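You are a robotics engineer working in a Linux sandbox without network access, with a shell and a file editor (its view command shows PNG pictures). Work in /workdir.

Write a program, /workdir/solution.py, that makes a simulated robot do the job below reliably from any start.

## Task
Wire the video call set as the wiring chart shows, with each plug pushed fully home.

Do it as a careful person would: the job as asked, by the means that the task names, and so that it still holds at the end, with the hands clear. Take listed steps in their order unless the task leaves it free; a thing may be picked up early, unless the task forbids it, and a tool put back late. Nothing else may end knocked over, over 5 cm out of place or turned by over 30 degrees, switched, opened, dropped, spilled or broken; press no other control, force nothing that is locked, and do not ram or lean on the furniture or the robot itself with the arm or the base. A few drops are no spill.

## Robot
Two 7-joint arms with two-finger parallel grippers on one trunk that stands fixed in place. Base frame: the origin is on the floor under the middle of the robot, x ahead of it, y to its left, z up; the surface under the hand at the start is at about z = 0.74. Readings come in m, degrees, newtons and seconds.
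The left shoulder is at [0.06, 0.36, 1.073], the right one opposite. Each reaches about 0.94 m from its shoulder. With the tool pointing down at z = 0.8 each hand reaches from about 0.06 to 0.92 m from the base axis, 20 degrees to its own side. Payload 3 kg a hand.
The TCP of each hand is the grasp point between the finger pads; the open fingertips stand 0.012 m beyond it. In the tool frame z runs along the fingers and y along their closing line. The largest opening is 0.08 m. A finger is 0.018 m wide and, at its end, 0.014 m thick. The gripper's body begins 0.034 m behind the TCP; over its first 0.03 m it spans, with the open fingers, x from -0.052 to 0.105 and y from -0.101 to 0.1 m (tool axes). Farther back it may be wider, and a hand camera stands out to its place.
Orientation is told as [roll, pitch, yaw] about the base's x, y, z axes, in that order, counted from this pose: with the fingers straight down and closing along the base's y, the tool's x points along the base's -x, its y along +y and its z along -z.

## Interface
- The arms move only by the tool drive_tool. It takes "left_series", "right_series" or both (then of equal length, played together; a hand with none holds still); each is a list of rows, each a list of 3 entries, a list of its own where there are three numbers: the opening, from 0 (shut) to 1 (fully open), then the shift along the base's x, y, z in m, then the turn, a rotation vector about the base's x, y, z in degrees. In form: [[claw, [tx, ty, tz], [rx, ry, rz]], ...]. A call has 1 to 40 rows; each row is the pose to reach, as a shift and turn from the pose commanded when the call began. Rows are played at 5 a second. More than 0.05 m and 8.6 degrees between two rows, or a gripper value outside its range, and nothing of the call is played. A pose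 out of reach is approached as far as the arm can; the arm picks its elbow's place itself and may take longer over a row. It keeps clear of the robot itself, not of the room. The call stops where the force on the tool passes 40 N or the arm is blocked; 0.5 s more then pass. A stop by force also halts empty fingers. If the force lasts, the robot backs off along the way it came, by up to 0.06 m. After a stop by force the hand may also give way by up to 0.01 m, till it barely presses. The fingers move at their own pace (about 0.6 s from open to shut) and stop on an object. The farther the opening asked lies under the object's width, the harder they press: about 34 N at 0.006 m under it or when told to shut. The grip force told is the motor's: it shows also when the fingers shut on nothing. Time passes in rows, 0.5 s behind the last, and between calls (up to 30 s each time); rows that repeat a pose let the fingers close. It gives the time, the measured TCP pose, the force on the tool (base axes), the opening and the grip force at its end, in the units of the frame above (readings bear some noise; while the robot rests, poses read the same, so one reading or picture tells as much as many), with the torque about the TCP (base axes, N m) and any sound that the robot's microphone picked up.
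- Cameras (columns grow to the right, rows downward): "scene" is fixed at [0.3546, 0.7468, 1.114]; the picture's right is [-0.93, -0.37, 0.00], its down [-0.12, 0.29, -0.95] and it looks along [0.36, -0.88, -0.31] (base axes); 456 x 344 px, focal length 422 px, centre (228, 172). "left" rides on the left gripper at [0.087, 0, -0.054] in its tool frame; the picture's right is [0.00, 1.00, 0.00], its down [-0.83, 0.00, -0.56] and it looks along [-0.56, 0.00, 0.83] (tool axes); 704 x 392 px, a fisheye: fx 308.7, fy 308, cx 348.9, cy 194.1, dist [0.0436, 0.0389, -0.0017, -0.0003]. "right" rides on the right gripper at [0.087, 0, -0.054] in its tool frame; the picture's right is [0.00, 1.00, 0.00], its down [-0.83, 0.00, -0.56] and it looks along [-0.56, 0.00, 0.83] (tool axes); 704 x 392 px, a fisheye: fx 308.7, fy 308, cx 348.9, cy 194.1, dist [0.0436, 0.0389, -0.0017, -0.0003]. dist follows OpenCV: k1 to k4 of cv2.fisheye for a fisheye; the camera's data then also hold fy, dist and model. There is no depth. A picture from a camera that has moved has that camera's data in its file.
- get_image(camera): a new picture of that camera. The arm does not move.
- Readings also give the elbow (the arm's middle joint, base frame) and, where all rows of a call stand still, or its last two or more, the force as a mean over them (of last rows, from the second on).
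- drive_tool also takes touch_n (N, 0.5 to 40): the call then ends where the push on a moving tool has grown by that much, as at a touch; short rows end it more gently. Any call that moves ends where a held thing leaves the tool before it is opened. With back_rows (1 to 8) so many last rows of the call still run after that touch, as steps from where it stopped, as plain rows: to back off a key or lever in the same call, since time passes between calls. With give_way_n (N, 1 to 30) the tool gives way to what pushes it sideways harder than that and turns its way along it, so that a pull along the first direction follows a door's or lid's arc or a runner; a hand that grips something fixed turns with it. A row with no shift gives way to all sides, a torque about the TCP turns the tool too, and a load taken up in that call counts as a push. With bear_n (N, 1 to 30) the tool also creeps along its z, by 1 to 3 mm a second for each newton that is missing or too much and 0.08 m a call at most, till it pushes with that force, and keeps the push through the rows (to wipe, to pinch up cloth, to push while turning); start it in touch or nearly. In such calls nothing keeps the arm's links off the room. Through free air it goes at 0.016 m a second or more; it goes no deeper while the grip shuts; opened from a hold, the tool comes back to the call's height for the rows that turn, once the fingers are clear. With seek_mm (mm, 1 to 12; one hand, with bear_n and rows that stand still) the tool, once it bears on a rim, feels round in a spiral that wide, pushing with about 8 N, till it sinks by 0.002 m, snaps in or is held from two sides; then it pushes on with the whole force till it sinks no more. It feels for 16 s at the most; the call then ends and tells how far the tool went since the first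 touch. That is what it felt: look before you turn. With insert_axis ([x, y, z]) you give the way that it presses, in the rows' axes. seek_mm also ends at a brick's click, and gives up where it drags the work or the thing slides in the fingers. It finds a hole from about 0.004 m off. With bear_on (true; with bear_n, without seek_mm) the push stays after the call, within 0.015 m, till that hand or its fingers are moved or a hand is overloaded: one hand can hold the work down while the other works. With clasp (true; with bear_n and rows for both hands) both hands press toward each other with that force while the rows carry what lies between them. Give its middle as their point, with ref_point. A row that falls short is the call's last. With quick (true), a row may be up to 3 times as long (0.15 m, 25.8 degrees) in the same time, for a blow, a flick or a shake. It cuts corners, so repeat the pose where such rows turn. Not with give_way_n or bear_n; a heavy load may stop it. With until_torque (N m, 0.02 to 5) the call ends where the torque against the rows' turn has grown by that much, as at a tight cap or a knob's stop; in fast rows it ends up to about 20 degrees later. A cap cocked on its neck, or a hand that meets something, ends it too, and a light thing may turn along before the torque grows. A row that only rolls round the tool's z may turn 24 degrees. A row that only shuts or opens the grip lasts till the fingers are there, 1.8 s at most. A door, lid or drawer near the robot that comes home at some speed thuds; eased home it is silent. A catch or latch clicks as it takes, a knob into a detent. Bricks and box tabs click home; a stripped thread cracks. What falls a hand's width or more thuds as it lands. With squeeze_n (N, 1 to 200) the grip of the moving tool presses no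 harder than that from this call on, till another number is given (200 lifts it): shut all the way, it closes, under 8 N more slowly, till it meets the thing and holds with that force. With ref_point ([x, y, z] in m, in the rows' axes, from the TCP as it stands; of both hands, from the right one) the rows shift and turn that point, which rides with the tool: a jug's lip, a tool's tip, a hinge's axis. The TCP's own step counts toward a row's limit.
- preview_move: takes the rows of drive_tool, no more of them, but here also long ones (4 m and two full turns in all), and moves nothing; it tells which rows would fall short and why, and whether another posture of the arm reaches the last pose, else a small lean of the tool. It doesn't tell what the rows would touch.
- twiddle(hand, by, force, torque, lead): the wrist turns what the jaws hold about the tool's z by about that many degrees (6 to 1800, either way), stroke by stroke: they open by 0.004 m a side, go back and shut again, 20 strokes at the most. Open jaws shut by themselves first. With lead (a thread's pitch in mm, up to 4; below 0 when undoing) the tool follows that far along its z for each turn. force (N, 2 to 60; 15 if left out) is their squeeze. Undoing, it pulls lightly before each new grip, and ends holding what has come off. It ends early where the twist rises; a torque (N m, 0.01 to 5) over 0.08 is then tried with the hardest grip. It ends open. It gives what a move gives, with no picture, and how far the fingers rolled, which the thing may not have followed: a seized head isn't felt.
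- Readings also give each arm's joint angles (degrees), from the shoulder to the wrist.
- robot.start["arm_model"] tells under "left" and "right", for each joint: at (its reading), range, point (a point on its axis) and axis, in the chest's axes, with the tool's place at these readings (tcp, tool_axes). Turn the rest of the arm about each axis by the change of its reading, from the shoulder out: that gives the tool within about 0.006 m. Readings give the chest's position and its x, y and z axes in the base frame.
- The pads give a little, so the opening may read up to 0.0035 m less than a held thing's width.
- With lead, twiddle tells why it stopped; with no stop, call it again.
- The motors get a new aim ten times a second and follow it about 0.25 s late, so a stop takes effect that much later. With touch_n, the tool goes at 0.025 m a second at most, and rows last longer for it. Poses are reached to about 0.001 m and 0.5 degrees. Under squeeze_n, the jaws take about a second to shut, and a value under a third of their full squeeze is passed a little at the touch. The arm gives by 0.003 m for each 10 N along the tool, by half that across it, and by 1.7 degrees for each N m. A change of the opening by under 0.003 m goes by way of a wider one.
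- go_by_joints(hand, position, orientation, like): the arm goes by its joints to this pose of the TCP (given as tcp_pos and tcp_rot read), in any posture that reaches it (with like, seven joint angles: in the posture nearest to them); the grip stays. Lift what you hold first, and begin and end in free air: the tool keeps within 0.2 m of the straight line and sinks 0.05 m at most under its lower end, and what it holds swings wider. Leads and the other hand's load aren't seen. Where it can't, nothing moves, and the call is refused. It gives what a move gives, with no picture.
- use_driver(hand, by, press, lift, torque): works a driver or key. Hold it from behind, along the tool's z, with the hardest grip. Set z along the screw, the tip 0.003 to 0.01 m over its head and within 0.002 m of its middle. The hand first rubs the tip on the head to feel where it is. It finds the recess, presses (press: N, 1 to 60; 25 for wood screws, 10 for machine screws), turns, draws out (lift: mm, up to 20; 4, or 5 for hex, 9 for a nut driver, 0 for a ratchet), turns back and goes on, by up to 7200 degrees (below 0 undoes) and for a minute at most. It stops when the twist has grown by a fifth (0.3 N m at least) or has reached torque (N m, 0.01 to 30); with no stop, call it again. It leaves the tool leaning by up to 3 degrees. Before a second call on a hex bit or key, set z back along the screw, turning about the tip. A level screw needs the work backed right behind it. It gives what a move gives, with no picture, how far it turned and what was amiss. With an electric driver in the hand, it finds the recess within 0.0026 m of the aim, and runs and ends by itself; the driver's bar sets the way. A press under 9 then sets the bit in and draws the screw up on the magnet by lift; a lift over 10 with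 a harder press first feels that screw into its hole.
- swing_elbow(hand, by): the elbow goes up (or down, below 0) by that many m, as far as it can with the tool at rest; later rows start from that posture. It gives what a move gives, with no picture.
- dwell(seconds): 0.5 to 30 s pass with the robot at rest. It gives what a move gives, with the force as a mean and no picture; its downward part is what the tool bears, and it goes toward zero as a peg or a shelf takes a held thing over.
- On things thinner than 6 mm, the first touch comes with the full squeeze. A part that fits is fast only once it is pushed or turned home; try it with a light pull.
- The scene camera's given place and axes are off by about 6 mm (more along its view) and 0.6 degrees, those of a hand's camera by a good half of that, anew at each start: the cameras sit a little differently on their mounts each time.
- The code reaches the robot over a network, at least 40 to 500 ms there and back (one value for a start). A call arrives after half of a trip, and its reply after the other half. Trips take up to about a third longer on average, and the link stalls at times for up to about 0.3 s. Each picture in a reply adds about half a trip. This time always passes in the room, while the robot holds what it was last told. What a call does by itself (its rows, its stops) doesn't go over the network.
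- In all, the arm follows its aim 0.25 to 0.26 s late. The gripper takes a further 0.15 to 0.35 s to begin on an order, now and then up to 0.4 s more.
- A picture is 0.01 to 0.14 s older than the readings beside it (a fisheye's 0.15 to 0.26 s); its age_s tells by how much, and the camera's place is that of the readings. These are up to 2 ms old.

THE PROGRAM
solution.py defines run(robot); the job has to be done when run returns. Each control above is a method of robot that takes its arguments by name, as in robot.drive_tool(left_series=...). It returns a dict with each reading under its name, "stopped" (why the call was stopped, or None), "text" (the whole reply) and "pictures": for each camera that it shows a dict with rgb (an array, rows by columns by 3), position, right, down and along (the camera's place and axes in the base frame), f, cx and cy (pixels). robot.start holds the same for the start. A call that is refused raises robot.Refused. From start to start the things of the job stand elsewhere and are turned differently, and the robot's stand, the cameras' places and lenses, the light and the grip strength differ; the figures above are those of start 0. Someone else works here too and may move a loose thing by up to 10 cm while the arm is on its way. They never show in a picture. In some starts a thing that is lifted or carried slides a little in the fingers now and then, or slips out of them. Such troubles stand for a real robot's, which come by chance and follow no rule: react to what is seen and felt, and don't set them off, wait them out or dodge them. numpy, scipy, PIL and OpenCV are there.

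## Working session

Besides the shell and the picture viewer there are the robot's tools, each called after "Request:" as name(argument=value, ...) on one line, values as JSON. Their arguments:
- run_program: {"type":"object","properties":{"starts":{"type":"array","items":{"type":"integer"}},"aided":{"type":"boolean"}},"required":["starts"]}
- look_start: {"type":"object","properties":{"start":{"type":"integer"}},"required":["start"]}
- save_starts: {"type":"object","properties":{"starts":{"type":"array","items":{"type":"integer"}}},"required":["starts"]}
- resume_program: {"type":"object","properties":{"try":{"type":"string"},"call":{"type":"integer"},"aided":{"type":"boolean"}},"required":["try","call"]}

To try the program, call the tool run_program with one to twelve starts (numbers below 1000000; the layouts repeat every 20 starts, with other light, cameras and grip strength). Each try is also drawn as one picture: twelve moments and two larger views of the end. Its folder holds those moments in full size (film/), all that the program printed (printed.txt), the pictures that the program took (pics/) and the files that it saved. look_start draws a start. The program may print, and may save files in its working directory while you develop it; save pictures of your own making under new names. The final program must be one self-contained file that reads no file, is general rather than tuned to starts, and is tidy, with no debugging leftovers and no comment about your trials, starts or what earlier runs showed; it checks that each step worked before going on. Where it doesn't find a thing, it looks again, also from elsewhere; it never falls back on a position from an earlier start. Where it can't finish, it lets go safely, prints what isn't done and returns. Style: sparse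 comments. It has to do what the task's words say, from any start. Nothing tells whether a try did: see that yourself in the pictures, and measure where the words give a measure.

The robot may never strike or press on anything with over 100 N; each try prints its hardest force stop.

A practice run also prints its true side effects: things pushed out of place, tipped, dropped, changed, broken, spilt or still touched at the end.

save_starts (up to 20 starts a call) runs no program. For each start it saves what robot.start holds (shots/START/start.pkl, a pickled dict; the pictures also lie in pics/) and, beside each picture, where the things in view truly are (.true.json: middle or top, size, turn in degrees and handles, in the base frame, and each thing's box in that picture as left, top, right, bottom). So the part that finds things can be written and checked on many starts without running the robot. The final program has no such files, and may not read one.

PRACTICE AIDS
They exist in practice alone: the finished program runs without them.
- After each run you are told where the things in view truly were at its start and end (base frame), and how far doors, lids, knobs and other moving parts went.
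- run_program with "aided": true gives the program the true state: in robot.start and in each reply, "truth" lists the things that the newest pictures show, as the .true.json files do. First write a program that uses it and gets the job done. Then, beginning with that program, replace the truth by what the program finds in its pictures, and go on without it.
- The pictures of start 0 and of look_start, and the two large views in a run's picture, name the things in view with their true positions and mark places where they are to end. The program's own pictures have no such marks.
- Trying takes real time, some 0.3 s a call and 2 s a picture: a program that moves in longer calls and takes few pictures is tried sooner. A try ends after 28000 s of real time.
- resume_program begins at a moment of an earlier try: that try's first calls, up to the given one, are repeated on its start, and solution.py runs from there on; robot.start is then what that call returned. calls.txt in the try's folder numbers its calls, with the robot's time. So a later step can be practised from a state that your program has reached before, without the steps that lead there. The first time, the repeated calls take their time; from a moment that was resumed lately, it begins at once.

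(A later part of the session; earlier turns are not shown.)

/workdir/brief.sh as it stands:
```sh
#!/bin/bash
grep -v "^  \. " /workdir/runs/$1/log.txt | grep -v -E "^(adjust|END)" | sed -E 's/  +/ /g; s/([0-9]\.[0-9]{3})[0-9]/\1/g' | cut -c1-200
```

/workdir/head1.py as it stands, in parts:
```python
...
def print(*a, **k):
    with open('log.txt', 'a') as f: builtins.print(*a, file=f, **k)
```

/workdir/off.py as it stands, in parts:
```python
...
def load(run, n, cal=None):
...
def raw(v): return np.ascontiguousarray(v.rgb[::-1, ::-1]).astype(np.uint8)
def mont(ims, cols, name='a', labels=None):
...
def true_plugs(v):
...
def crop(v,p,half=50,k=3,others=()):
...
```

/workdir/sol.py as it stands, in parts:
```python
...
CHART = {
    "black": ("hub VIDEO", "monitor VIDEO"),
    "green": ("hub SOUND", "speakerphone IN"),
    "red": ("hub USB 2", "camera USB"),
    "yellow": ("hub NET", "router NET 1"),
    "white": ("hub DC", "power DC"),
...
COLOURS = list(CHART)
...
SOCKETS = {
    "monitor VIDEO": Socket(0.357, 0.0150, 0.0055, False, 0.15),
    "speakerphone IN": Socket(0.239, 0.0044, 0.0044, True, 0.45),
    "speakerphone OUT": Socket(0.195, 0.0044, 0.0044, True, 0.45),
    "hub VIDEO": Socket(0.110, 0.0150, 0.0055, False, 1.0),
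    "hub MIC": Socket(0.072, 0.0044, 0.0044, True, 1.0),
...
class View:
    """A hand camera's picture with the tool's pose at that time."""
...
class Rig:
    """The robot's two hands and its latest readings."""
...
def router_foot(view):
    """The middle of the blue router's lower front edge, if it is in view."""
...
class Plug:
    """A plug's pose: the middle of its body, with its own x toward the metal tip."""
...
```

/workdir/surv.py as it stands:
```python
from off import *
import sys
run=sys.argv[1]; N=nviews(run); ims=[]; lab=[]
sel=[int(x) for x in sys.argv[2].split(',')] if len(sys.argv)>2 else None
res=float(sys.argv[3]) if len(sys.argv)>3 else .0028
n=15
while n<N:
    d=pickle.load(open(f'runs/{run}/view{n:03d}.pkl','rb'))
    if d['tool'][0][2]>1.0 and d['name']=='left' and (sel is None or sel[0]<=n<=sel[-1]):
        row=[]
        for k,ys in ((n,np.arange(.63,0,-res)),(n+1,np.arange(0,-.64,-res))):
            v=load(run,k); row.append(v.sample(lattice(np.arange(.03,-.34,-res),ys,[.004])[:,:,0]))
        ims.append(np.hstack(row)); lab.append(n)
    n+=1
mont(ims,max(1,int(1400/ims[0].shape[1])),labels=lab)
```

View /workdir/v/a.png

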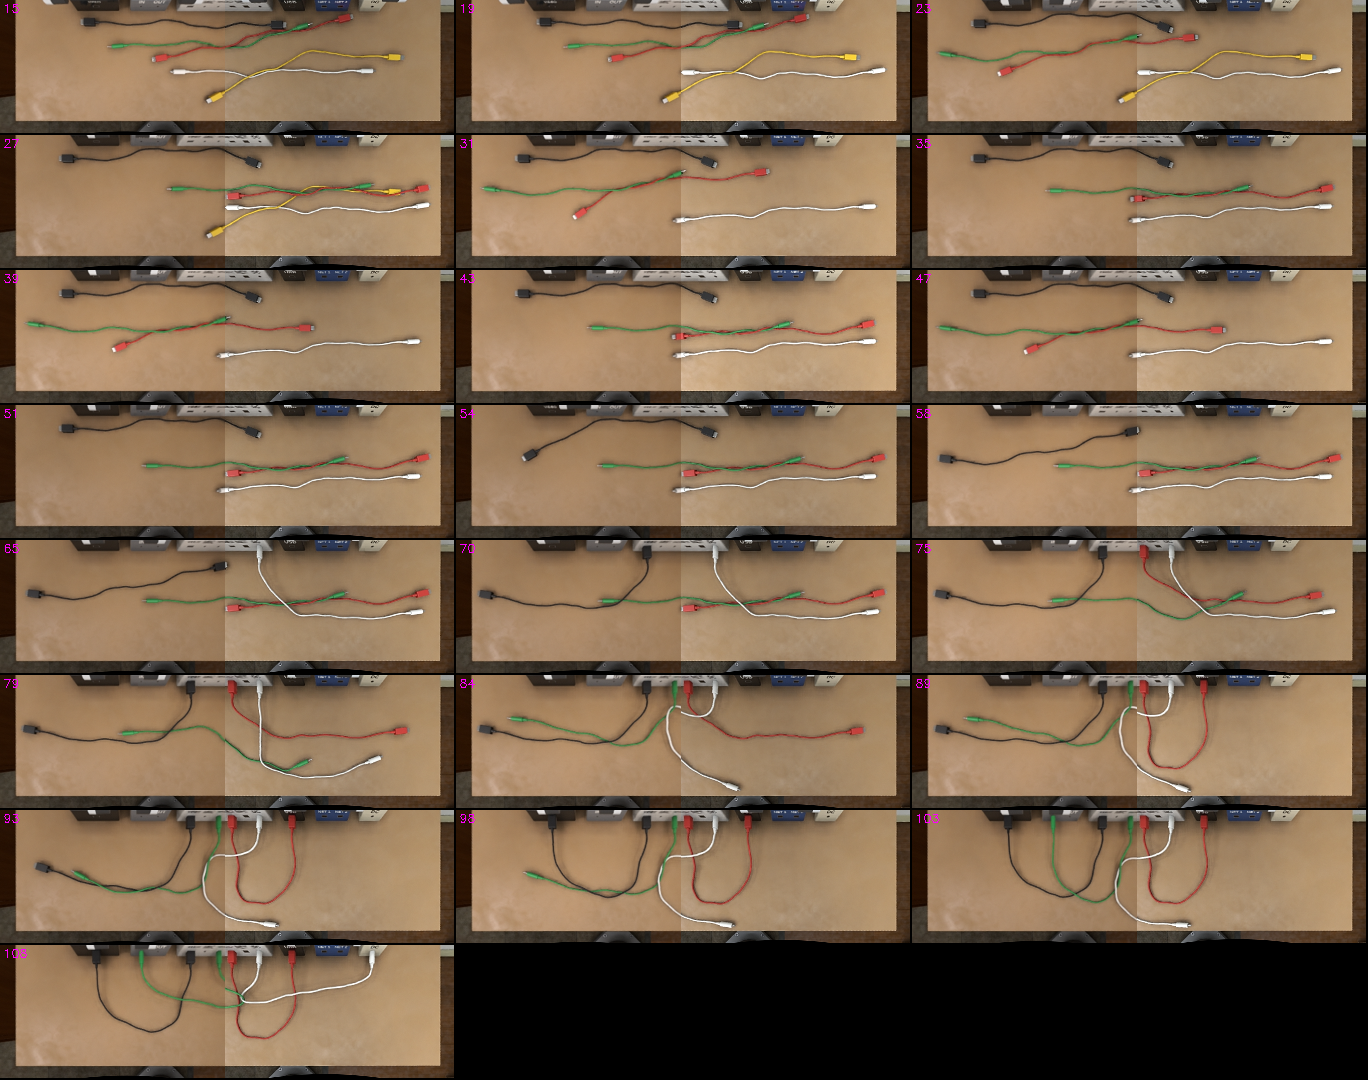

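```bash
cd /workdir && awk '/view 28 None/,/view 32 None/' runs/008_start4/log.txt | sed -E 's/  +/ /g; s/([0-9]\.[0-9]{3})[0-9]/\1/g; s/err \[[^]]*\]//' | cut -c1-190; ls runs/008_start4/film runs/008_start4/pics | head -30; python3 -c "
from off import *
for n in (28,29,30,31,32):
    v=load('008_start4',n); print(n,[(p,round(y)) for c,p,y,_ in true_plugs(v) if c=='yellow'])
mont([raw(load('008_start4',n)) for n in (28,29,25,33)],2)"
```

```text
TASK t=155.0 real=580 view 28 None green [-0.119 0.135 0.006] yaw 90 pitch 0.0 sc 0.93
 . 159.4 r [-0.2 -0.451 0.280] [-0. 0. -0.1]  F [0.4, -0.2, -0.4] gap 0.024 J [-12 -6 2 133 0 52 -10] 
 . 161.5 l [-0.091 0.134 0.120] [-0.1 0.1 0.2]  F [-0.4, 1.3, 0.5] gap 0.079 J [ 8 31 13 108 -10 42 26] 
 . view 29 left
 fit [29] green [-0.120 0.136 0.006 ] yaw 91 pitch 0.8 sc 0.94 moved [-0. -0.4 -0. ] [0.6 0. 0.8] TRUEERR [-0.5 -0.2 0.5] yaw -0 tilt 90
 . reaches True
GRASP left body cost 2.12 [-0.120 0.133 0.012] [91. 0. 0.]
 . 166.5 l [-0.118 0.132 0.061] [90.5 0. 0.2]  F [-0.4, 0.4, -0.6] gap 0.021 J [ 26 34 -4 114 5 32 108] 
 . view 30 left
 fit [29, 30] green [-0.120 0.136 0.005] yaw 91 pitch -1.0 sc 0.90 moved [-0.2 0. -0.1] [ 0.6 0. -1.8] TRUEERR [-0.7 -0.1 0.5] yaw 0 tilt 90
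 . 168.3 l [-0.119 0.131 0.040] [91. -0.1 0.2]  F [-0.5, -0.4, 0.8] gap 0.021 J [ 28 37 -6 113 8 31 107] 
 . 169.4 l [-0.119 0.133 0.040] [91. 0. 0.2]  F [-0.5, 0.0, 0.8] gap 0.021 J [ 27 37 -6 113 8 30 107] 
 . 171.5 l [-0.120 0.133 0.013] [91. -0.2 -0.3]  F [-0.1, 0.6, -0.4] gap 0.021 J [ 29 40 -7 112 9 28 106] {'touch_n': 4} 
 . 173.3 l [-0.120 0.133 0.013] [91. -0.2 -0.3]  F [-0.5, 0.7, 0.8] gap 0.011 J [ 29 40 -7 112 9 28 106] 
 gap green body -0.9 force 22.4
 . 178.5 l [-0.120 0.529 0.040] [80.1 0. -0.1]  F [-0.2, -0.1, -0.3] gap 0.011 J [ -7 36 -10 116 12 29 55] {'heard': 'thud, thud'}
 . 180.3 l [-0.120 0.529 0.016] [80.1 0. -0.1]  F [0.9, 0.3, -0.1] gap 0.011 J [ -8 39 -9 115 12 27 54] {'touch_n': 3} 
END 0
 . 181.8 l [-0.120 0.529 0.016] [80.1 0. -0.1]  F [0.7, -0.1, 0.6] gap 0.019 J [ -8 39 -9 115 12 27 54] 
 . 183.5 l [-0.122 0.529 0.085] [80.2 0. -0.1]  F [0.6, 0.2, -0.9] gap 0.019 J [ -6 30 -12 118 10 33 56] 
 . 187.6 l [-0.129 0.279 0.279] [-0. 0.3 20. ]  F [0.7, 0.3, 0.2] gap 0.019 J [ 1 17 6 101 0 82 7] 
 . 187.6 r [-0.131 -0.280 0.280] [-0.1 0. 20.2]  F [0.2, -0.7, 0.0] gap 0.024 J [ -5 18 14 100 -1 82 10] 
 . elbow left [ 1. 17. 6. 101. 0. 82. 7.] [0.228 0.349 1.350] [-0.129 0.279 0.279]
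 . elbow right [ -5. 18. 14. 100. -1. 82. 10.] [ 0.231 -0.351 1.352] [-0.131 -0.280 0.280]
 . view 31 left
 . view 32 right
TASK t=187.6 real=630 view 32 None red [-0.074 -0.220 0.006 ] yaw -83 pitch 0.0 sc 0.99
runs/008_start4/film:
00_0s.png
01_36s.png
02_63s.png
03_101s.png
04_151s.png
05_188s.png
06_266s.png
07_334s.png
08_474s.png
09_663s.png
10_737s.png
11_840s.png

runs/008_start4/pics:
000_left.json
000_left.png
000_right.json
000_right.png
000_scene.json
000_scene.png
003_left.json
003_left.png
006_left.json
006_left.png
008_left.json
008_left.png
011_left.json
011_left.png
013_left.json
28 [(array([-0.2393,  0.03  ,  0.0055]), 118), (array([-0.1294, -0.47  ,  0.0055]), -94)]
29 [(array([-0.2393,  0.03  ,  0.0055]), 118), (array([-0.1294, -0.47  ,  0.0055]), -94)]
30 [(array([-0.2393,  0.03  ,  0.0055]), 118), (array([-0.1294, -0.47  ,  0.0055]), -94)]
31 [(array([-0.2104, -0.353 , -0.7335]), 77), (array([-0.4814, -0.1529, -0.7335]), 43)]
32 [(array([-0.2104, -0.353 , -0.7335]), 77), (array([-0.4814, -0.1529, -0.7335]), 43)]
```

View /workdir/v/a.png

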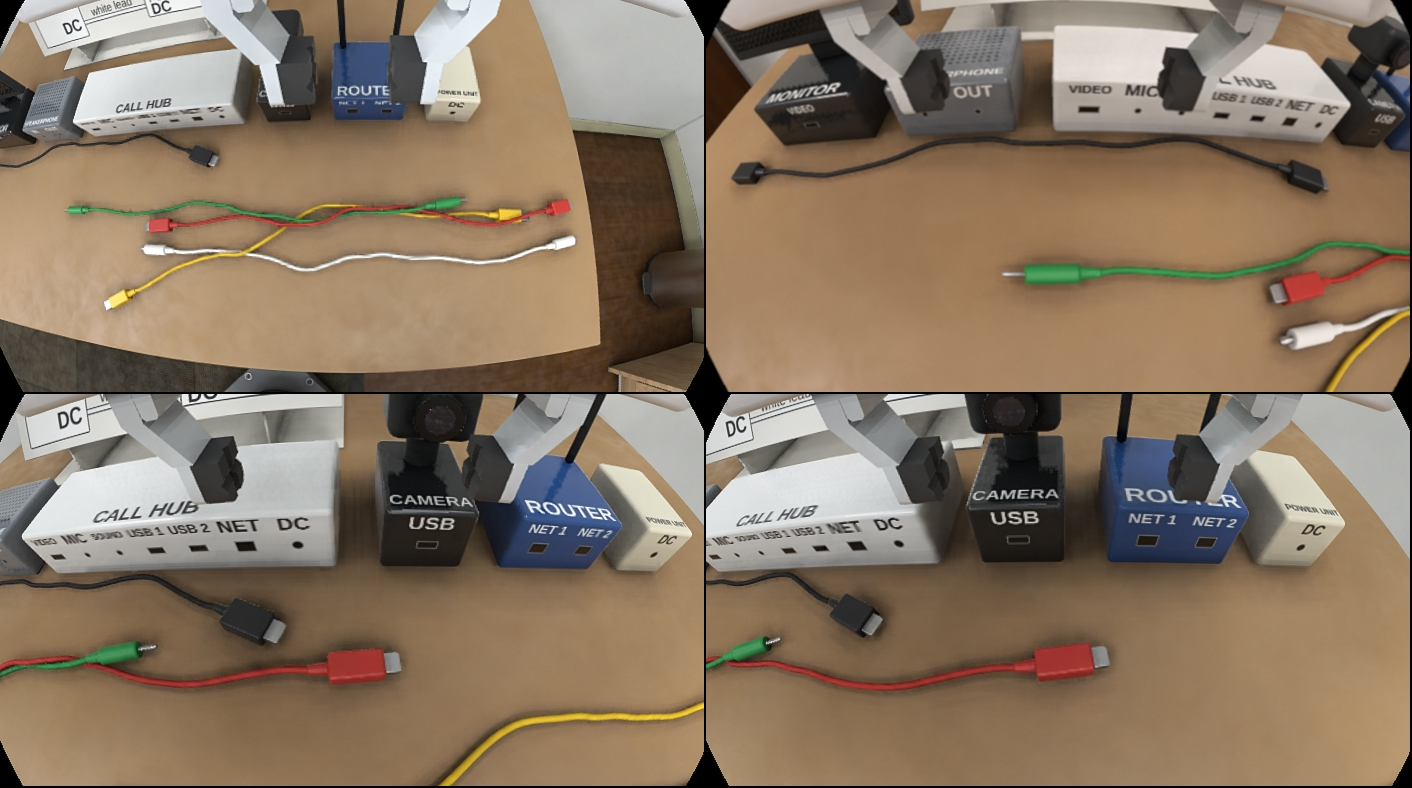

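```bash
cd /workdir && grep -n -E " 17[0-9]\.[0-9]" runs/008_start4/calls.txt | cut -c1-200; head -3 runs/008_start4/calls.txt | cut -c1-300; cp solution.py sol_v1.py; ./brief.sh 008_start1 | grep -v -E "fit|gap" | grep -B3 -A3 SETBACK; grep -h "NOTOK" runs/008_start*/log.txt | grep -v "bears again" | sed -E 's/  +/ /g; s/([0-9]\.[0-9]{3})[0-9]/\1/g; s/J \[[^]]*\]//' | cut -c1-330
```

```text
104:104 171.5 s drive_tool
105:105 173.3 s drive_tool
106:106 178.5 s drive_tool
1 1.8 s drive_tool
2 3.5 s drive_tool
3 3.6 s get_image
RAKE right
TASK t=493.4 real=1000 view 59 hub USB 2 red [-0.048 -0.033 0.006 ] yaw 90 pitch 0.0 sc 0.99
GRASP right inserting cost 1.48 [-0.050 -0.036 0.018] [ 90. -9. -12.]
SETBACK stopped in row 9 (right hand): the held thing left the tool; the commanded pose is now the measured one
TASK t=528.8 real=1042 view 63 hub USB 2 red [-0.039 -0.028 0.006 ] yaw 82 pitch 0.0 sc 0.98
GRASP right body cost 2.84 [-0.041 -0.032 0.015] [82. -6. 0.]
TASK t=565.5 real=1093 view 67 hub USB 2 red [-0.120 -0.031 0.006 ] yaw 60 pitch 0.0 sc 0.97
 . 214.3 r [-0.149 -0.219 0.016] [-53.4 0.2 0.1] err [ 1.5 -0.1 -0.1] F [-0.3, -1.2, 2.1] gap 0.021  {'touch_n': 4} NOTOK stopped in row 7 (right hand): the force on the tool changed by as much as was asked; the commanded pose now l 
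 . 223.2 r [-0.178 -0.543 0.016] [-80.1 -0.1 0.1] err [-0.3 0.3 -0.4] F [0.3, 0.1, 0.9] gap 0.011  {'touch_n': 3} NOTOK stopped in row 6 (right hand): the force on the tool changed by as much as was asked; the commanded pose now l 
 . 486.5 r [-0.275 -0.117 0.016] [48.6 0. -0.1] err [ 0.2 -0.2 3.8] F [0.2, -0.2, 1.7] gap 0.013  {'touch_n': 4} NOTOK stopped in row 7 (right hand): the force on the tool changed by as much as was asked; the commanded pose now l 
 . 508.3 r [-0.271 -0.113 0.016] [44.7 0. 0.1] err [ 0.9 -0.1 3.7] F [-0.3, 0.3, 2.2] gap 0.013  {'touch_n': 4} NOTOK stopped in row 7 (right hand): the force on the tool changed by as much as was asked; the commanded pose now l 
 . 529.8 r [-0.280 -0.089 0.016] [46.4 -0.3 -0.1] err [0.1 0.1 3.4] F [0.0, -0.6, 2.7] gap 0.013  {'touch_n': 4} NOTOK stopped in row 7 (right hand): the force on the tool changed by as much as was asked; the commanded pose now l 
 . 711.4 l [-0.188 0.466 0.014] [ 85.6 0.3 -12.2] err [ 0.7 1.1 -0.3] F [-0.6, 0.2, 0.3] gap 0.020  {'touch_n': 4} NOTOK stopped in row 7 (left hand): the force on the tool changed by as much as was asked; the commanded pose now li 
 . 485.2 r [-0.016 -0.036 0.026] [ -0.2 0.2 -24. ] err [ 0.2 0.3 10.1] F [-0.3, 1.0, 0.6] gap 0.000  {'touch_n': 3} NOTOK stopped in row 8 (right hand): the force on the tool changed by as much as was asked; the commanded pose now l 
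 . 487.7 r [-0.041 -0.036 0.026] [ 0.3 0.1 -24.2] err [50.3 0.5 -0.1] F [0.3, -0.4, 2.0] gap 0.013  {'bear_n': 4} NOTOK stopped in row 8 (right hand): the force on the tool passed its limit at 40 N (the readings are from after the 
 . 522.0 r [-0.109 -0.037 0.056] [ 87.6 -9.4 -12.1] err [ 0.9 -0.7 1.3] F [-0.2, -0.5, -0.4] gap 0.0  NOTOK stopped in row 9 (right hand): the held thing left the tool; the commanded pose is now the measured one 
 . 213.1 r [-0.119 -0.522 0.019 ] [-80.1 0.1 -0.3] err [ 0.3 -0.2 2. ] F [0.7, -0.1, 0.2] gap 0.015  {'touch_n': 3} NOTOK stopped in row 6 (right hand): the force on the tool changed by as much as was asked; the commanded pose now l 
 . 448.7 r [-0.017 -0.108 0.037] [ 1.2 -1.9 -1.7] err [16.3 0.4 0.9] F [-13.5, -0.2, 0.2] gap 0.011  {'insert_axis': [0.999999859259647, 0.000677738663400398, 0.0], 'bear_n': 18, 'seek_mm': 4} NOTOK {'the right tool went since the first touch': [0.005, 0.000, 0.0]}
 . 593.0 r [-0.128 -0.277 0.016] [-65. 0.2 0. ] err [-1.3 -0.1 -0.3] F [0.5, 0.9, 2.1] gap 0.020  {'touch_n': 4} NOTOK stopped in row 7 (right hand): the force on the tool changed by as much as was asked; the commanded pose now l 
 . 811.9 r [-0.288 -0.123 0.013] [-93.4 0. -12. ] err [ 1.9 -0.2 -1. ] F [0.2, 0.4, 0.0] gap 0.022  {'touch_n': 4} NOTOK stopped in row 7 (right hand): the force on the tool changed by as much as was asked; the commanded pose now l 
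```

```bash
cd /workdir && awk '/^RAKE/{c++} c>=1' runs/008_start1/log.txt | grep -A7 "^RAKE" | sed -E 's/  +/ /g; s/([0-9]\.[0-9]{3})[0-9]/\1/g; s/J \[[^]]*\]//; s/err \[[^]]*\]//' | cut -c1-150 | grep -v -E "elbow|0\.2[78]" ; cat > solution.py <<'EOF'
import numpy as np
def run(robot):
    def show(tag):
        T=robot.get_image(camera='right')['truth']
        print(tag,[(t['name'][0]+t['name'].split()[1][0],[round(t['centre'][0]-.7477,3),t['centre'][1],t['centre'][2]]) for t in T if t['name'].split()[0] in('yellow',)])
    show(0)
    rows=[[0,[0,0,z],[0,0,0]] for z in (.021,.042,.042)]+[[0,[0,.0248*k,.042],[0,0,-.68*k]] for k in range(1,3)]
    robot.drive_tool(left_series=rows); show(1)
    for i in range(5):
        r=robot.drive_tool(left_series=[[0,[0,.0248*k,0],[0,0,-.68*k]] for k in range(1,4)]); show((r['left_ft_force'],r.get('heard')))
EOF
```

```text
RAKE right
 . 482.6 r [-0.018 -0.035 0.050] [ -0.2 0.2 -24. ]  F [0.7, -0.1, 0.3] gap 0.000  
 . 485.2 r [-0.016 -0.036 0.026] [ -0.2 0.2 -24. ]  F [-0.3, 1.0, 0.6] gap 0.000  {'touch_n': 3} NOTOK stopped in row 8 (right hand): the force on the
 . 487.7 r [-0.041 -0.036 0.026] [ 0.3 0.1 -24.2]  F [0.3, -0.4, 2.0] gap 0.013  {'bear_n': 4} NOTOK stopped in row 8 (right hand): the force on the t
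 . 489.4 r [-0.042 -0.035 0.079] [ 0.3 0.2 -24.2]  F [-0.9, 0.4, 0.4] gap 0.0  
END 4
```

Request:
resume_program(try="008_start4", call=105, aided=true)

```text
start 4: the program ran to its end; ended at 183 s after 13 calls; force stops 0; side effects: av yellow lead a on the floor; av yellow lead b on the floor; av green lead b is still touched; picture: runs/009_start4/film.png
truly, at the start (base frame, m): black lead middle [0.712, 0.124, 0.743]; black plug middle [0.708, -0.137, 0.746], turned 180.0 degrees; black plug middle [0.715, 0.386, 0.746], turned -1.0 degrees; green lead middle [0.66, 0.048, 0.743]; green plug middle [0.704, -0.209, 0.746], turned -162.0 degrees; green plug middle [0.649, 0.311, 0.746], turned 5.0 degrees; red lead middle [0.671, -0.068, 0.744]; red plug middle [0.616, 0.188, 0.746], turned 10.0 degrees; red plug middle [0.725, -0.323, 0.746], turned -167.0 degrees; yellow lead middle [0.6, -0.204, 0.744]; yellow plug middle [0.508, 0.038, 0.747], turned 28.0 degrees; yellow plug middle [0.618, -0.462, 0.746], turned 177.0 degrees; white lead middle [0.578, -0.124, 0.743]; white plug middle [0.578, 0.138, 0.746], turned 0.0 degrees; white plug middle [0.58, -0.386, 0.746], turned -180.0 degrees
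truly, at the end (base frame, m): black lead middle [0.727, 0.187, 0.743]; black plug middle [0.702, -0.068, 0.746], turned 158.0 degrees; black plug middle [0.711, 0.447, 0.746], turned -1.0 degrees; green lead middle [0.627, 0.305, 0.758]; green plug middle [0.67, 0.046, 0.746], turned -158.0 degrees; green plug middle [0.627, 0.567, 0.789], turned -10.0 degrees; red lead middle [0.639, 0.071, 0.744]; red plug middle [0.55, 0.308, 0.746], turned 39.0 degrees; red plug middle [0.66, -0.188, 0.746], turned -177.0 degrees; yellow lead middle [0.471, -0.179, 0.004]; yellow plug middle [0.445, -0.359, 0.006], turned -48.0 degrees; yellow plug middle [0.275, -0.126, 0.007], turned -80.0 degrees; white lead middle [0.564, -0.259, 0.743]; white plug middle [0.546, 0.002, 0.747], turned 4.0 degrees; white plug middle [0.578, -0.521, 0.747], turned -177.0 degrees
0 [('yl', [-0.151, -0.205, 0.744]), ('yp', [-0.24, 0.038, 0.746]), ('yp', [-0.13, -0.462, 0.746])]
1 [('yl', [-0.151, -0.205, 0.744]), ('yp', [-0.24, 0.038, 0.746]), ('yp', [-0.13, -0.462, 0.746])]
([-0.3, -0.3, 0.1], None) [('yl', [-0.154, -0.186, 0.744]), ('yp', [-0.248, 0.055, 0.746]), ('yp', [-0.129, -0.443, 0.746])]
([0.4, -0.4, 0.1], None) [('yl', [-0.161, -0.118, 0.745]), ('yp', [-0.277, 0.113, 0.746]), ('yp', [-0.121, -0.369, 0.746])]
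([0.3, 0.4, 0.3], None) [('yl', [-0.17, -0.058, 0.746]), ('yp', [-0.307, 0.157, 0.746]), ('yp', [-0.112, -0.296, 0.746])]
([-0.4, -0.5, -0.2], None) [('yl', [-0.309, -0.078, 0.656]), ('yp', [-0.356, -0.017, 0.429]), ('yp', [-0.143, -0.185, 0.747])]
([0.9, 0.0, -0.9], 'thud, thud') [('yl', [-0.277, -0.179, 0.004]), ('yp', [-0.303, -0.359, 0.006]), ('yp', [-0.473, -0.126, 0.007])]
```

```bash
cd /workdir
grep -h "passed its limit" runs/008_start1/log.txt | cut -c150-; for s in 0 1 4; do echo S$s; ./brief.sh 008_start$s | grep -E "fit \[[0-9]+\] .*\[-0\.0[0-9]+ .* 0\.0[23][0-9]* ?\]" | sed -E 's/ \[-0[^]]*\]//; s/ fit//' ; done; grep -h insert_axis runs/008_start*/log.txt | sed -E 's/  +/ /g; s/J \[[^]]*\]//; s/\{.insert_axis[^}]*\}//; s/the (left|right) tool went since the first touch/went/; s/NOTOK stopped in row [0-9]+ \([a-z ]*\): (.{22})[^{]*/\1/' | cut -c1-200 | head -14
```

```text
': 4} NOTOK stopped in row 8 (right hand): the force on the tool passed its limit at 40 N (the readings are from after the 
S0
 [39] black yaw 0 pitch 10.8 sc 0.78 moved [ 1.5 -0.1 -0.2] [ 0. 0. -1.3] TRUEERR [ 0.8 0.6 -1. ] yaw -1 tilt 79
 [44] green yaw -1 pitch 8.4 sc 0.64 moved [ 1.2 0.2 -0.3] [-0.4 0. -1.1] TRUEERR [ 1.1 0.7 -1.8] yaw 0 tilt 78
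 [49] red yaw -0 pitch 11.8 sc 0.69 moved [ 1. -0.1 -0.8] [-0.2 0. -0.9] TRUEERR [0.3 0.9 0.2] yaw -1 tilt 78
 [82] yellow yaw -1 pitch 10.6 sc 0.56 moved [ 1.4 0.1 -1.5] [-0.8 -0. -1.2] TRUEERR [ 0.7 0.5 -1.1] yaw -1 tilt 78
 [87] white yaw 0 pitch 8.0 sc 0.69 moved [ 0.7 0.3 -1.6] [ 0.1 0. -1. ] TRUEERR [ 1. 0.3 -0.8] yaw -2 tilt 78
 [92] red yaw -1 pitch 19.1 sc 0.53 moved [ 1.8 0.2 -0.3] [-0.7 0. 1.2] TRUEERR [-0. 0. -0.4] yaw 0 tilt 72
 [97] green yaw 1 pitch 12.2 sc 0.66 moved [-0.1 0.4 0. ] [0.5 0. 0.4] TRUEERR [-0.9 0.4 0. ] yaw -1 tilt 78
 [102] yellow yaw -1 pitch 10.8 sc 0.57 moved [ 1.1 0.2 -0.8] [-1.1 0. -0.7] TRUEERR [ 0.2 0. -1.8] yaw -0 tilt 78
 [107] black yaw -0 pitch 9.8 sc 0.74 moved [ 2.2 0.4 -0.7] [-0.2 0. -1.3] TRUEERR [ 2.4 0.8 -2. ] yaw -0 tilt 78
 [112] white yaw -1 pitch 7.8 sc 0.66 moved [ 0.9 0.2 -1.1] [-0.1 0. -1.3] TRUEERR [ 0.2 -0.2 -1.6] yaw 1 tilt 78
 [113] white yaw 0 pitch -0.4 sc 0.88 moved [1.7 0.1 0.1] [ 0.3 0. -0.4] TRUEERR [ 1.1 0.3 -0.9] yaw 0 tilt 87
 [114] yellow yaw -0 pitch -0.1 sc 0.86 moved [-0.2 0.4 0. ] [-0.2 0. -0.1] TRUEERR [-0.1 0.4 -1. ] yaw -1 tilt 88
 [115] red yaw -0 pitch -0.3 sc 0.92 moved [0.4 0.2 0.1] [-0. 0. -0.3] TRUEERR [-0.2 0.3 0.1] yaw -0 tilt 90
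 [116] white yaw -1 pitch -0.6 sc 0.90 moved [-0. -0.2 0.1] [-0.6 0. -0.6] TRUEERR [ 0.6 -0.1 -0.9] yaw -2 tilt 88
 [117] yellow yaw 0 pitch -0.3 sc 0.88 moved [-1. 0. 0.] [ 0. 0. -0.3] TRUEERR [-0.9 0.1 0.1] yaw -1 tilt 90
 [118] red yaw -0 pitch -0.1 sc 0.86 moved [ 0.3 0.1 -0. ] [-0. 0. -0.1] TRUEERR [0.4 0.2 0. ] yaw -0 tilt 90
 [119] green yaw -0 pitch -0.1 sc 0.88 moved [0.3 0.1 0. ] [-0.1 0. -0.1] TRUEERR [-0.1 0.2 0.1] yaw -0 tilt 90
 [120] black yaw 1 pitch -0.7 sc 0.92 moved [-0.1 0.2 0.1] [ 1. 0. -0.7] TRUEERR [ 0.1 0.3 -0.8] yaw 1 tilt 88
 [121] green yaw -0 pitch -0.5 sc 0.89 moved [0.2 0.2 0.1] [-0.3 -0. -0.5] TRUEERR [-0.3 0.4 0.1] yaw -0 tilt 90
 [122] black yaw 1 pitch 0.0 sc 0.86 moved [-0.3 0.1 0. ] [0.6 0. 0. ] TRUEERR [ 0.1 0.3 -0.9] yaw 1 tilt 87
S1
 [39] white yaw -1 pitch 1.2 sc 0.73 moved [ 2.1 0.3 -3. ] [ -1.5 0. -12.1] TRUEERR [ 1.7 0.5 -3. ] yaw -2 tilt 78
 [44] black yaw 0 pitch 10.9 sc 0.76 moved [ 1.7 -0.1 -0.5] [-0.2 -0. 0.3] TRUEERR [ 1.9 0.1 -1.5] yaw 0 tilt 78
 [49] yellow yaw -0 pitch 10.2 sc 0.63 moved [ 0.9 -0.3 -1.1] [-0.6 0. -2.3] TRUEERR [ 0.2 -0.7 -0.9] yaw -1 tilt 79
 [54] green yaw 1 pitch 8.9 sc 0.64 moved [ 1.6 0.2 -0.7] [ 1.2 0. -0.8] TRUEERR [ 0.9 0.3 -2. ] yaw 1 tilt 78
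 [70] red yaw 0 pitch 11.4 sc 0.67 moved [0. 0. 0.] [0. 0. 0.] TRUEERR [ 0.2 0.4 -0.3] yaw -1 tilt 78
 [75] red yaw -1 pitch 19.1 sc 0.61 moved [ 0.2 -0.1 -0.2] [-0.8 0. 0.2] TRUEERR [ 0.3 0.2 -0.2] yaw -0 tilt 72
 [80] green yaw 1 pitch 10.5 sc 0.64 moved [ 0.1 0.4 -0.5] [ 0.8 0. -0.3] TRUEERR [-0.6 -0.1 -1.2] yaw -0 tilt 79
 [85] yellow yaw -1 pitch 12.4 sc 0.61 moved [ 0.9 0. -0.7] [-0.5 -0. 0.7] TRUEERR [ 0.2 -0.1 -0.8] yaw -1 tilt 78
 [90] black yaw 0 pitch 12.1 sc 0.70 moved [ 1.5 0.1 -0.9] [0.1 0. 2.1] TRUEERR [ 2.3 0.1 -1.2] yaw 0 tilt 78
 [95] white yaw -2 pitch 4.5 sc 0.67 moved [ 1.2 0.2 -2.3] [-1.6 -0. -6. ] TRUEERR [ 0.9 0.5 -0.9] yaw -1 tilt 79
 [96] white yaw 0 pitch -0.3 sc 0.88 moved [1. 0. 0.1] [ 0.3 0. -0.3] TRUEERR [ 2.4 -0.2 -0.7] yaw 0 tilt 88
 [97] yellow yaw -0 pitch -0.2 sc 0.86 moved [-1.6 -0.2 -0. ] [-0.5 0. -0.2] TRUEERR [-0.5 -0.2 0.3] yaw -0 tilt 89
 [98] red yaw 0 pitch -0.4 sc 0.91 moved [ 0.4 -0. 0.1] [ 0. 0. -0.4] TRUEERR [0.7 0.2 0.3] yaw 0 tilt 90
 [99] white yaw 1 pitch -0.7 sc 0.91 moved [ 0.9 -0.9 0.1] [ 1.3 0. -0.7] TRUEERR [1.6 0.2 0.3] yaw -1 tilt 89
 [100] yellow yaw 2 pitch -0.6 sc 0.89 moved [-1.2 -0.5 0.1] [ 1.6 0. -0.6] TRUEERR [-0.1 0.6 0.3] yaw -1 tilt 89
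 [101] red yaw -1 pitch -0.4 sc 0.88 moved [-0.6 0.1 -0. ] [-0.6 0. -0.4] TRUEERR [-0.5 0.3 0.3] yaw -1 tilt 90
 [102] green yaw 0 pitch -0.3 sc 0.87 moved [-0.6 0.4 -0.1] [ 0. 0. -0.3] TRUEERR [-1. 0.5 0.2] yaw 0 tilt 90
 [103] black yaw -0 pitch -0.4 sc 0.90 moved [2.2 0.1 0.1] [-0. 0. -0.4] TRUEERR [ 2.3 0.2 -0.6] yaw 0 tilt 88
 [104] green yaw -0 pitch -0.7 sc 0.90 moved [0.1 0.2 0.1] [-0.4 0. -0.7] TRUEERR [-0.4 0.3 0.4] yaw -0 tilt 90
 [105] black yaw 0 pitch 0.0 sc 0.88 moved [ 3. -0.5 0.1] [0.4 0. 0. ] TRUEERR [ 2.2 -0.4 0.4] yaw 0 tilt 89
S4
 [62] white yaw -1 pitch 2.3 sc 0.74 moved [ 1.1 0.4 -2.4] [ -1.4 0. -11.8] TRUEERR [ 1.3 0.9 -1.6] yaw -2 tilt 78
 [63] white yaw -1 pitch -0.6 sc 0.72 moved [ 0.8 -0.1 -1.2] [ 0.6 0. -2.7] TRUEERR [ 2.8 0.4 -2.6] yaw -1 tilt 82
 [64] white yaw -1 pitch -0.1 sc 0.71 moved [ 0.9 0.1 -0.8] [0. 0. 0.2] TRUEERR [ 3.8 0.6 -3.5] yaw -1 tilt 81
 [69] black yaw -1 pitch 11.6 sc 0.75 moved [ 0.8 -0.3 -0.9] [-0.7 0. -0.7] TRUEERR [ 0.9 0.2 -0.3] yaw -2 tilt 78
 [74] red yaw 1 pitch 10.6 sc 0.76 moved [ 1.8 0.2 -1.3] [ 0.7 0. -2.3] TRUEERR [ 1.9 0.1 -0.3] yaw -0 tilt 79
 [83] green yaw -0 pitch 10.8 sc 0.65 moved [-0.3 -0. -0.6] [0. 0. 0.1] TRUEERR [-0.6 0.3 0.9] yaw 3 tilt 78
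 [88] red yaw 0 pitch 17.6 sc 0.63 moved [1.5 0.3 0. ] [0.1 0. 0.5] TRUEERR [1. 0.1 0. ] yaw 0 tilt 73
 [97] black yaw 1 pitch 12.3 sc 0.69 moved [ 0.3 0.2 -0.4] [0.5 0. 3.1] TRUEERR [0.9 0.6 0.1] yaw 1 tilt 78
 [102] green yaw 1 pitch 8.9 sc 0.67 moved [ 0.8 0.1 -1.2] [ 0.5 -0. -1.7] TRUEERR [ 0.6 0.6 -1. ] yaw -1 tilt 78
 [107] white yaw -0 pitch 11.0 sc 0.64 moved [-0.3 0.6 0.2] [-0.1 0. 0.3] TRUEERR [0. 0.2 0.9] yaw 5 tilt 78
 . 277.7 l [-0.0193 0.1088 0.0399] [ 0.2 3.5 -9.2] err [15.6 -1. 0.7] F [-1.7, 1.1, 1.0] gap 0.02   it sank and bears agai{'went': [0.0069, -0.001, 0.0012], 'heard': 'snap'}
 . 324.8 l [-0.0173 0.0358 0.0354] [ 0.3 -1.3 -7. ] err [20.8 -0. -0.9] F [-1.6, 1.0, 0.9] gap 0.0104   it sank and bears agai{'went': [0.0069, 0.0001, -0.0008], 'heard': 'snap'}
 . 368.1 r [-0.0201 -0.0359 0.0353] [ -0. -0.8 -10.5] err [14.9 -0.1 0.3] F [-0.4, -1.2, -1.2] gap 0.0163   it sank and bears agai{'went': [0.0068, -0.0003, 0.0005], 'heard': 'snap'}
 . 599.9 r [-0.0183 -0.0727 0.034 ] [ 0.9 0.5 -10.4] err [19.4 -0.4 -0.6] F [-0.2, -0.1, -1.0] gap 0.0144   it sank and bears agai{'went': [0.0057, -0.0003, 0.0001], 'heard': 'snap'}
 . 646.8 r [-0.0183 -0.1081 0.0362] [ 0.4 0. -7.3] err [15.7 -0. 1. ] F [-1.4, -0.3, 0.4] gap 0.012   it sank and bears agai{'went': [0.0059, -0.0004, 0.0003], 'heard': 'snap'}
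 . 687.5 r [-0.0197 -0.1931 0.0353] [ 0.4 -0.4 -17.9] err [14.5 0.3 -0.1] F [-1.3, -0.4, -0.3] gap 0.0163   it sank and bears agai{'went': [0.0068, 0.0003, 0.0005], 'heard': 'snap'}
 . 727.4 l [-0.0178 0.239 0.0342] [ -0.3 0.4 -11.4] err [19.2 0.4 -0.1] F [0.3, 0.7, 0.1] gap 0.0107   it sank and bears agai{'went': [0.0063, 0.0, 0.0003], 'heard': 'snap'}
 . 765.9 r [-0.0188 -0.2772 0.0344] [ 1.1 -0.1 -10.4] err [19.1 0. -0.5] F [-1.3, -1.1, -0.4] gap 0.0141   it sank and bears agai{'went': [0.0065, 0.0, -0.0001], 'heard': 'snap'}
 . 805.3 l [-0.0192 0.3568 0.036 ] [ 0.2 0. -8.5] err [16.4 0.2 -0.6] F [-0.1, 0.0, -0.4] gap 0.02   it sank and bears agai{'went': [0.0066, 0.0002, 0.0003], 'heard': 'snap'}
 . 844.0 r [-0.0182 -0.403 0.0354] [ 0.3 -0.2 -6.8] err [16.1 0.2 0.2] F [-0.8, -0.5, -0.2] gap 0.012   it sank and bears agai{'went': [0.0063, 0.0, 0.0003], 'heard': 'snap'}
 . 313.3 r [-0.0159 -0.1091 0.0357] [ 3.2 -1.6 0.1] err [16.6 -0.7 -0.8] F [0.6, 0.0, -1.8] gap 0.0118   it sank and bears agai{'went': [0.0066, -0.0005, -0.0015], 'heard': 'snap'}
 . 368.7 l [-0.0181 0.1096 0.0397] [-0. 2.3 -9.8] err [17.1 -0.7 -0.3] F [-1.6, -1.0, 1.0] gap 0.0202   it sank and bears agai{'went': [0.0068, -0.0005, -0.0001], 'heard': 'snap'}
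 . 413.7 r [-0.0179 -0.072 0.0335] [-0.1 -0.2 -9.6] err [18.6 -0.3 -0. ] F [-0.5, -0.1, -0.9] gap 0.0146   it sank and bears agai{'went': [0.0089, 0.0003, 0.0002], 'heard': 'snap'}
 . 461.6 l [-0.0183 0.036 0.0339] [-0.4 0.5 -7.8] err [20.8 0.1 -1.7] F [0.0, 0.2, -1.3] gap 0.011   it sank and bears agai{'went': [0.007, -0.0004, -0.001], 'heard': 'snap'}
```

```bash
cd /workdir && cat > fits.py <<'EOF'
from off import *
import sys
ims=[];lab=[]
for a in sys.argv[1:]:
    run,ns=a.split(':')
    for n in map(int,ns.split(',')):
        c,gp,ga,pp,pa,doubt,vs=pickle.load(open(f'runs/{run}/fit{n:03d}.pkl','rb'))
        v=load(run,n); ims+=crop(v,Plug(c,pp,pa),65,2,[Plug(c,gp,ga)]); lab+=[f'{run[-2:]}/{n}','']
mont(ims,6,labels=lab)
EOF
python3 fits.py 008_start4:62,63,64,69,74,83 008_start0:110,113,114,117,118,119
```

```text
(no output)
```

View /workdir/v/a.png

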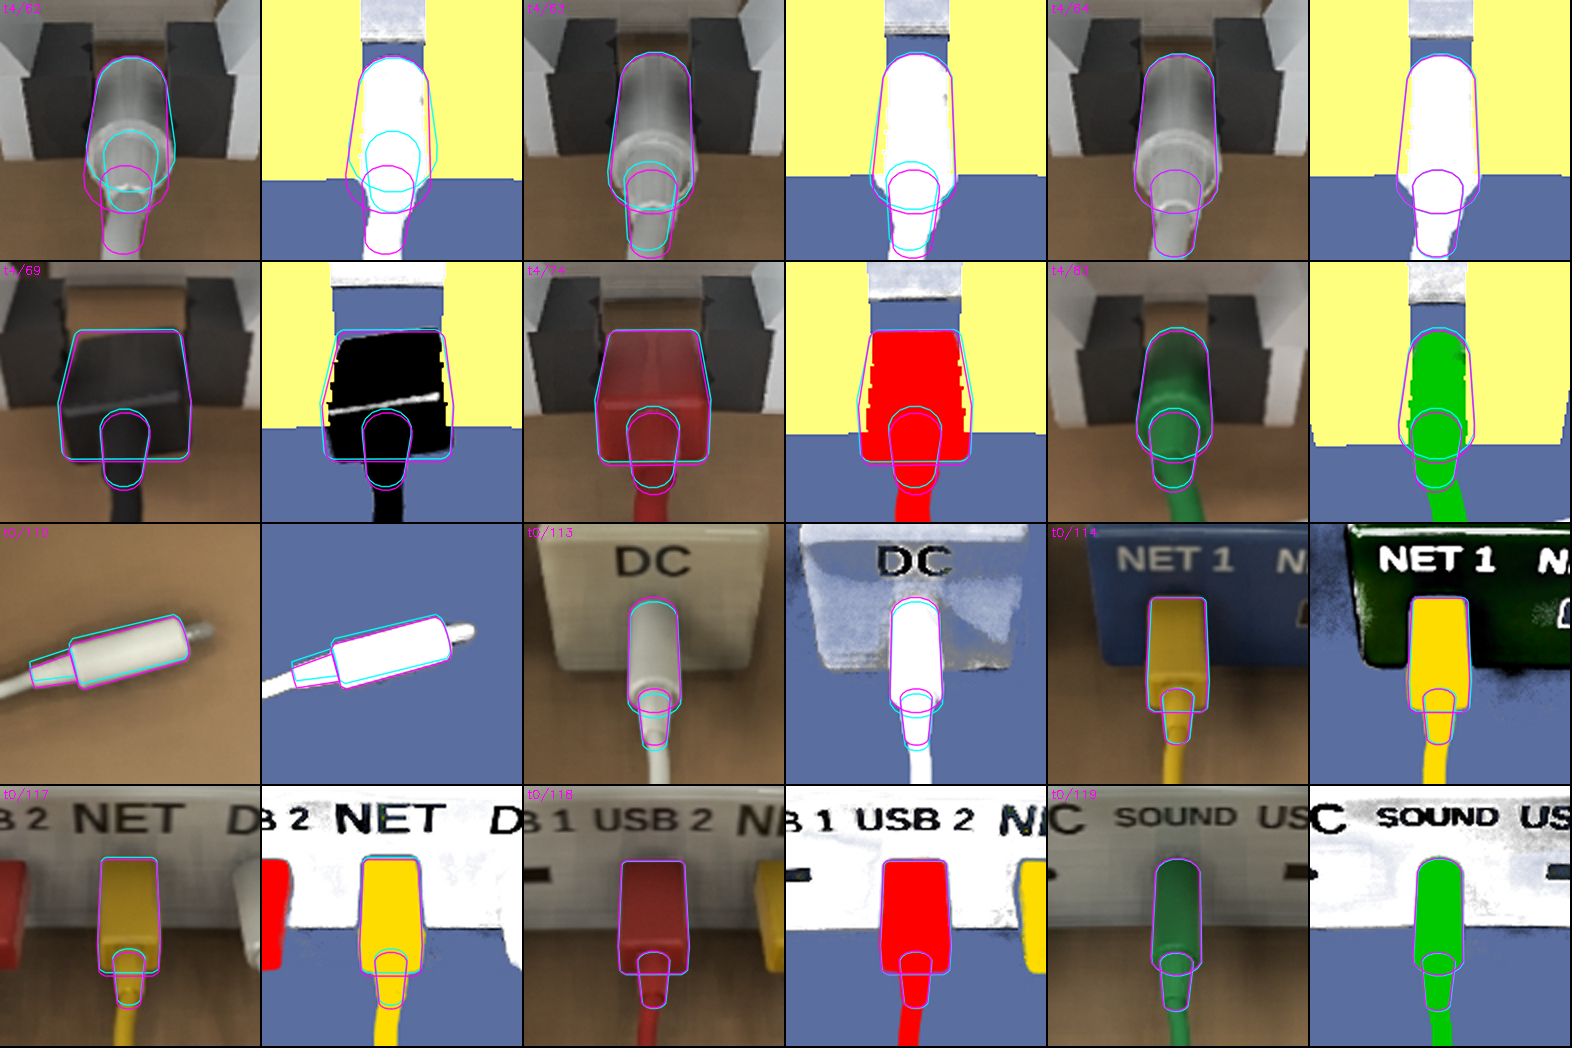

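```bash
cd /workdir && python3 - <<'EOF'
from off import *
import json
L={}
for s in range(20):
    st=pickle.load(open(f'shots/{s}/start.pkl','rb')); rig=Rig(types.SimpleNamespace(start=st))
    f=router_foot(View(rig.right,st['pictures']['right'])); o=np.array([round((f[0]-.7527)/.05)*.05+.7477, round((f[1]+.298-.0082)/.05)*.05+.0082])
    P={}
    for c in ('left','right','scene'):
        T=json.load(open(f'shots/{s}/pics/000_{c}.true.json')); T=T if isinstance(T,list) else T.get('things',T)
        for t in T:
            if 'plug' in t['name']: P[tuple(t['centre'])]=t
    row=[]
    for c in COLOURS:
        side=np.sign(SOCKETS[CHART[c][1]].y)
        ps=sorted([np.array(t['centre'][:2])-o for t in P.values() if t['name'].startswith(c)],key=lambda p:side*p[1])
        row.append(c[0]+' '+' '.join(f"{-p[0]*1e3:3.0f}/{side*p[1]*100:3.0f}" for p in ps))
    L[s]=o.tolist(); print(f'{s:2d}',' | '.join(row))
json.dump(L,open('origins.json','w'))
mont([raw(load('008_start1',n))[40:300,150:560] for n in (57,60,61)],3)
EOF
```

```text
 0 b  32/-25  85/ 27 | g 189/-25 179/ 28 | r 122/-23 121/ 29 | y 212/-13 265/ 39 | w 256/-26 155/ 23
 1 b  85/-11  96/ 42 | g 167/-18 160/ 35 | r  28/ -4   9/ 48 | y 101/-15 178/ 37 | w 220/-25 197/ 28
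 2 b  71/-20  60/ 32 | g 157/ -7  60/ 45 | r  99/-11 129/ 41 | y 200/-15 164/ 38 | w 267/-26 285/ 27
 3 b 100/-12  70/ 41 | g  56/-21 178/ 30 | r  34/-14 115/ 38 | y 223/-22 241/ 30 | w 171/-12 175/ 41
 4 b  40/-15  33/ 38 | g  44/-22  99/ 30 | r 132/-18  23/ 33 | y 240/ -3 130/ 47 | w 170/-13 168/ 39
 5 b  30/-19  96/ 31 | g  44/ -6  92/ 47 | r 135/-12  46/ 38 | y  38/ -7 160/ 44 | w 278/-19 267/ 33
 6 b  34/-27 127/ 25 | g 176/-15 128/ 38 | r 190/-24 100/ 27 | y  97/-12 147/ 40 | w 280/-20 272/ 32
 7 b  80/-20 117/ 32 | g 149/-19 159/ 34 | r 144/-19  93/ 33 | y 185/-10 165/ 43 | w 199/-26 249/ 26
 8 b  52/-19  48/ 33 | g  11/ -5  81/ 47 | r 123/-21 185/ 31 | y 224/-10 149/ 43 | w 239/-34 234/ 19
 9 b  66/-24 107/ 28 | g 163/-19 168/ 34 | r  41/-23 129/ 28 | y 228/ -7 144/ 45 | w 263/-23 280/ 30
10 b  77/-14 104/ 38 | g 198/-28 130/ 24 | r  31/-11  42/ 41 | y 210/ -6 112/ 45 | w 197/-27 282/ 24
11 b  95/-21  50/ 31 | g 142/-11  84/ 41 | r 130/-20 138/ 32 | y 271/-23 213/ 29 | w 283/-10 247/ 42
12 b  60/ -9  73/ 44 | g 143/-12 163/ 41 | r 124/-15 111/ 37 | y 199/-23  69/ 27 | w 266/-28 255/ 24
13 b  84/-21 114/ 31 | g 163/-12 213/ 41 | r 125/-22 137/ 30 | y 215/-10 159/ 42 | w 254/-26 275/ 26
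14 b  83/-25  61/ 27 | g 163/-13 112/ 40 | r 111/-20 113/ 32 | y 203/ -8 219/ 45 | w 213/-34 257/ 19
15 b  78/-29  44/ 23 | g 166/-21 197/ 31 | r  28/ -8  73/ 44 | y 222/-17 207/ 35 | w 269/-15 161/ 35
16 b  78/-19  62/ 34 | g 161/-18 242/ 34 | r 119/ -7  80/ 45 | y 202/-13 247/ 40 | w 184/-32 250/ 19
17 b 117/ -9  47/ 42 | g 196/-25 169/ 27 | r 106/-22  44/ 30 | y 223/-13 228/ 40 | w 255/-27 235/ 25
18 b  30/-17  55/ 35 | g 146/-18  92/ 34 | r 121/-18  82/ 34 | y 224/-20 171/ 32 | w 272/-13 271/ 39
19 b  62/-24  90/ 28 | g 187/-23 232/ 29 | r 196/-24 118/ 28 | y 187/-13 143/ 39 | w 273/-14 244/ 38
```

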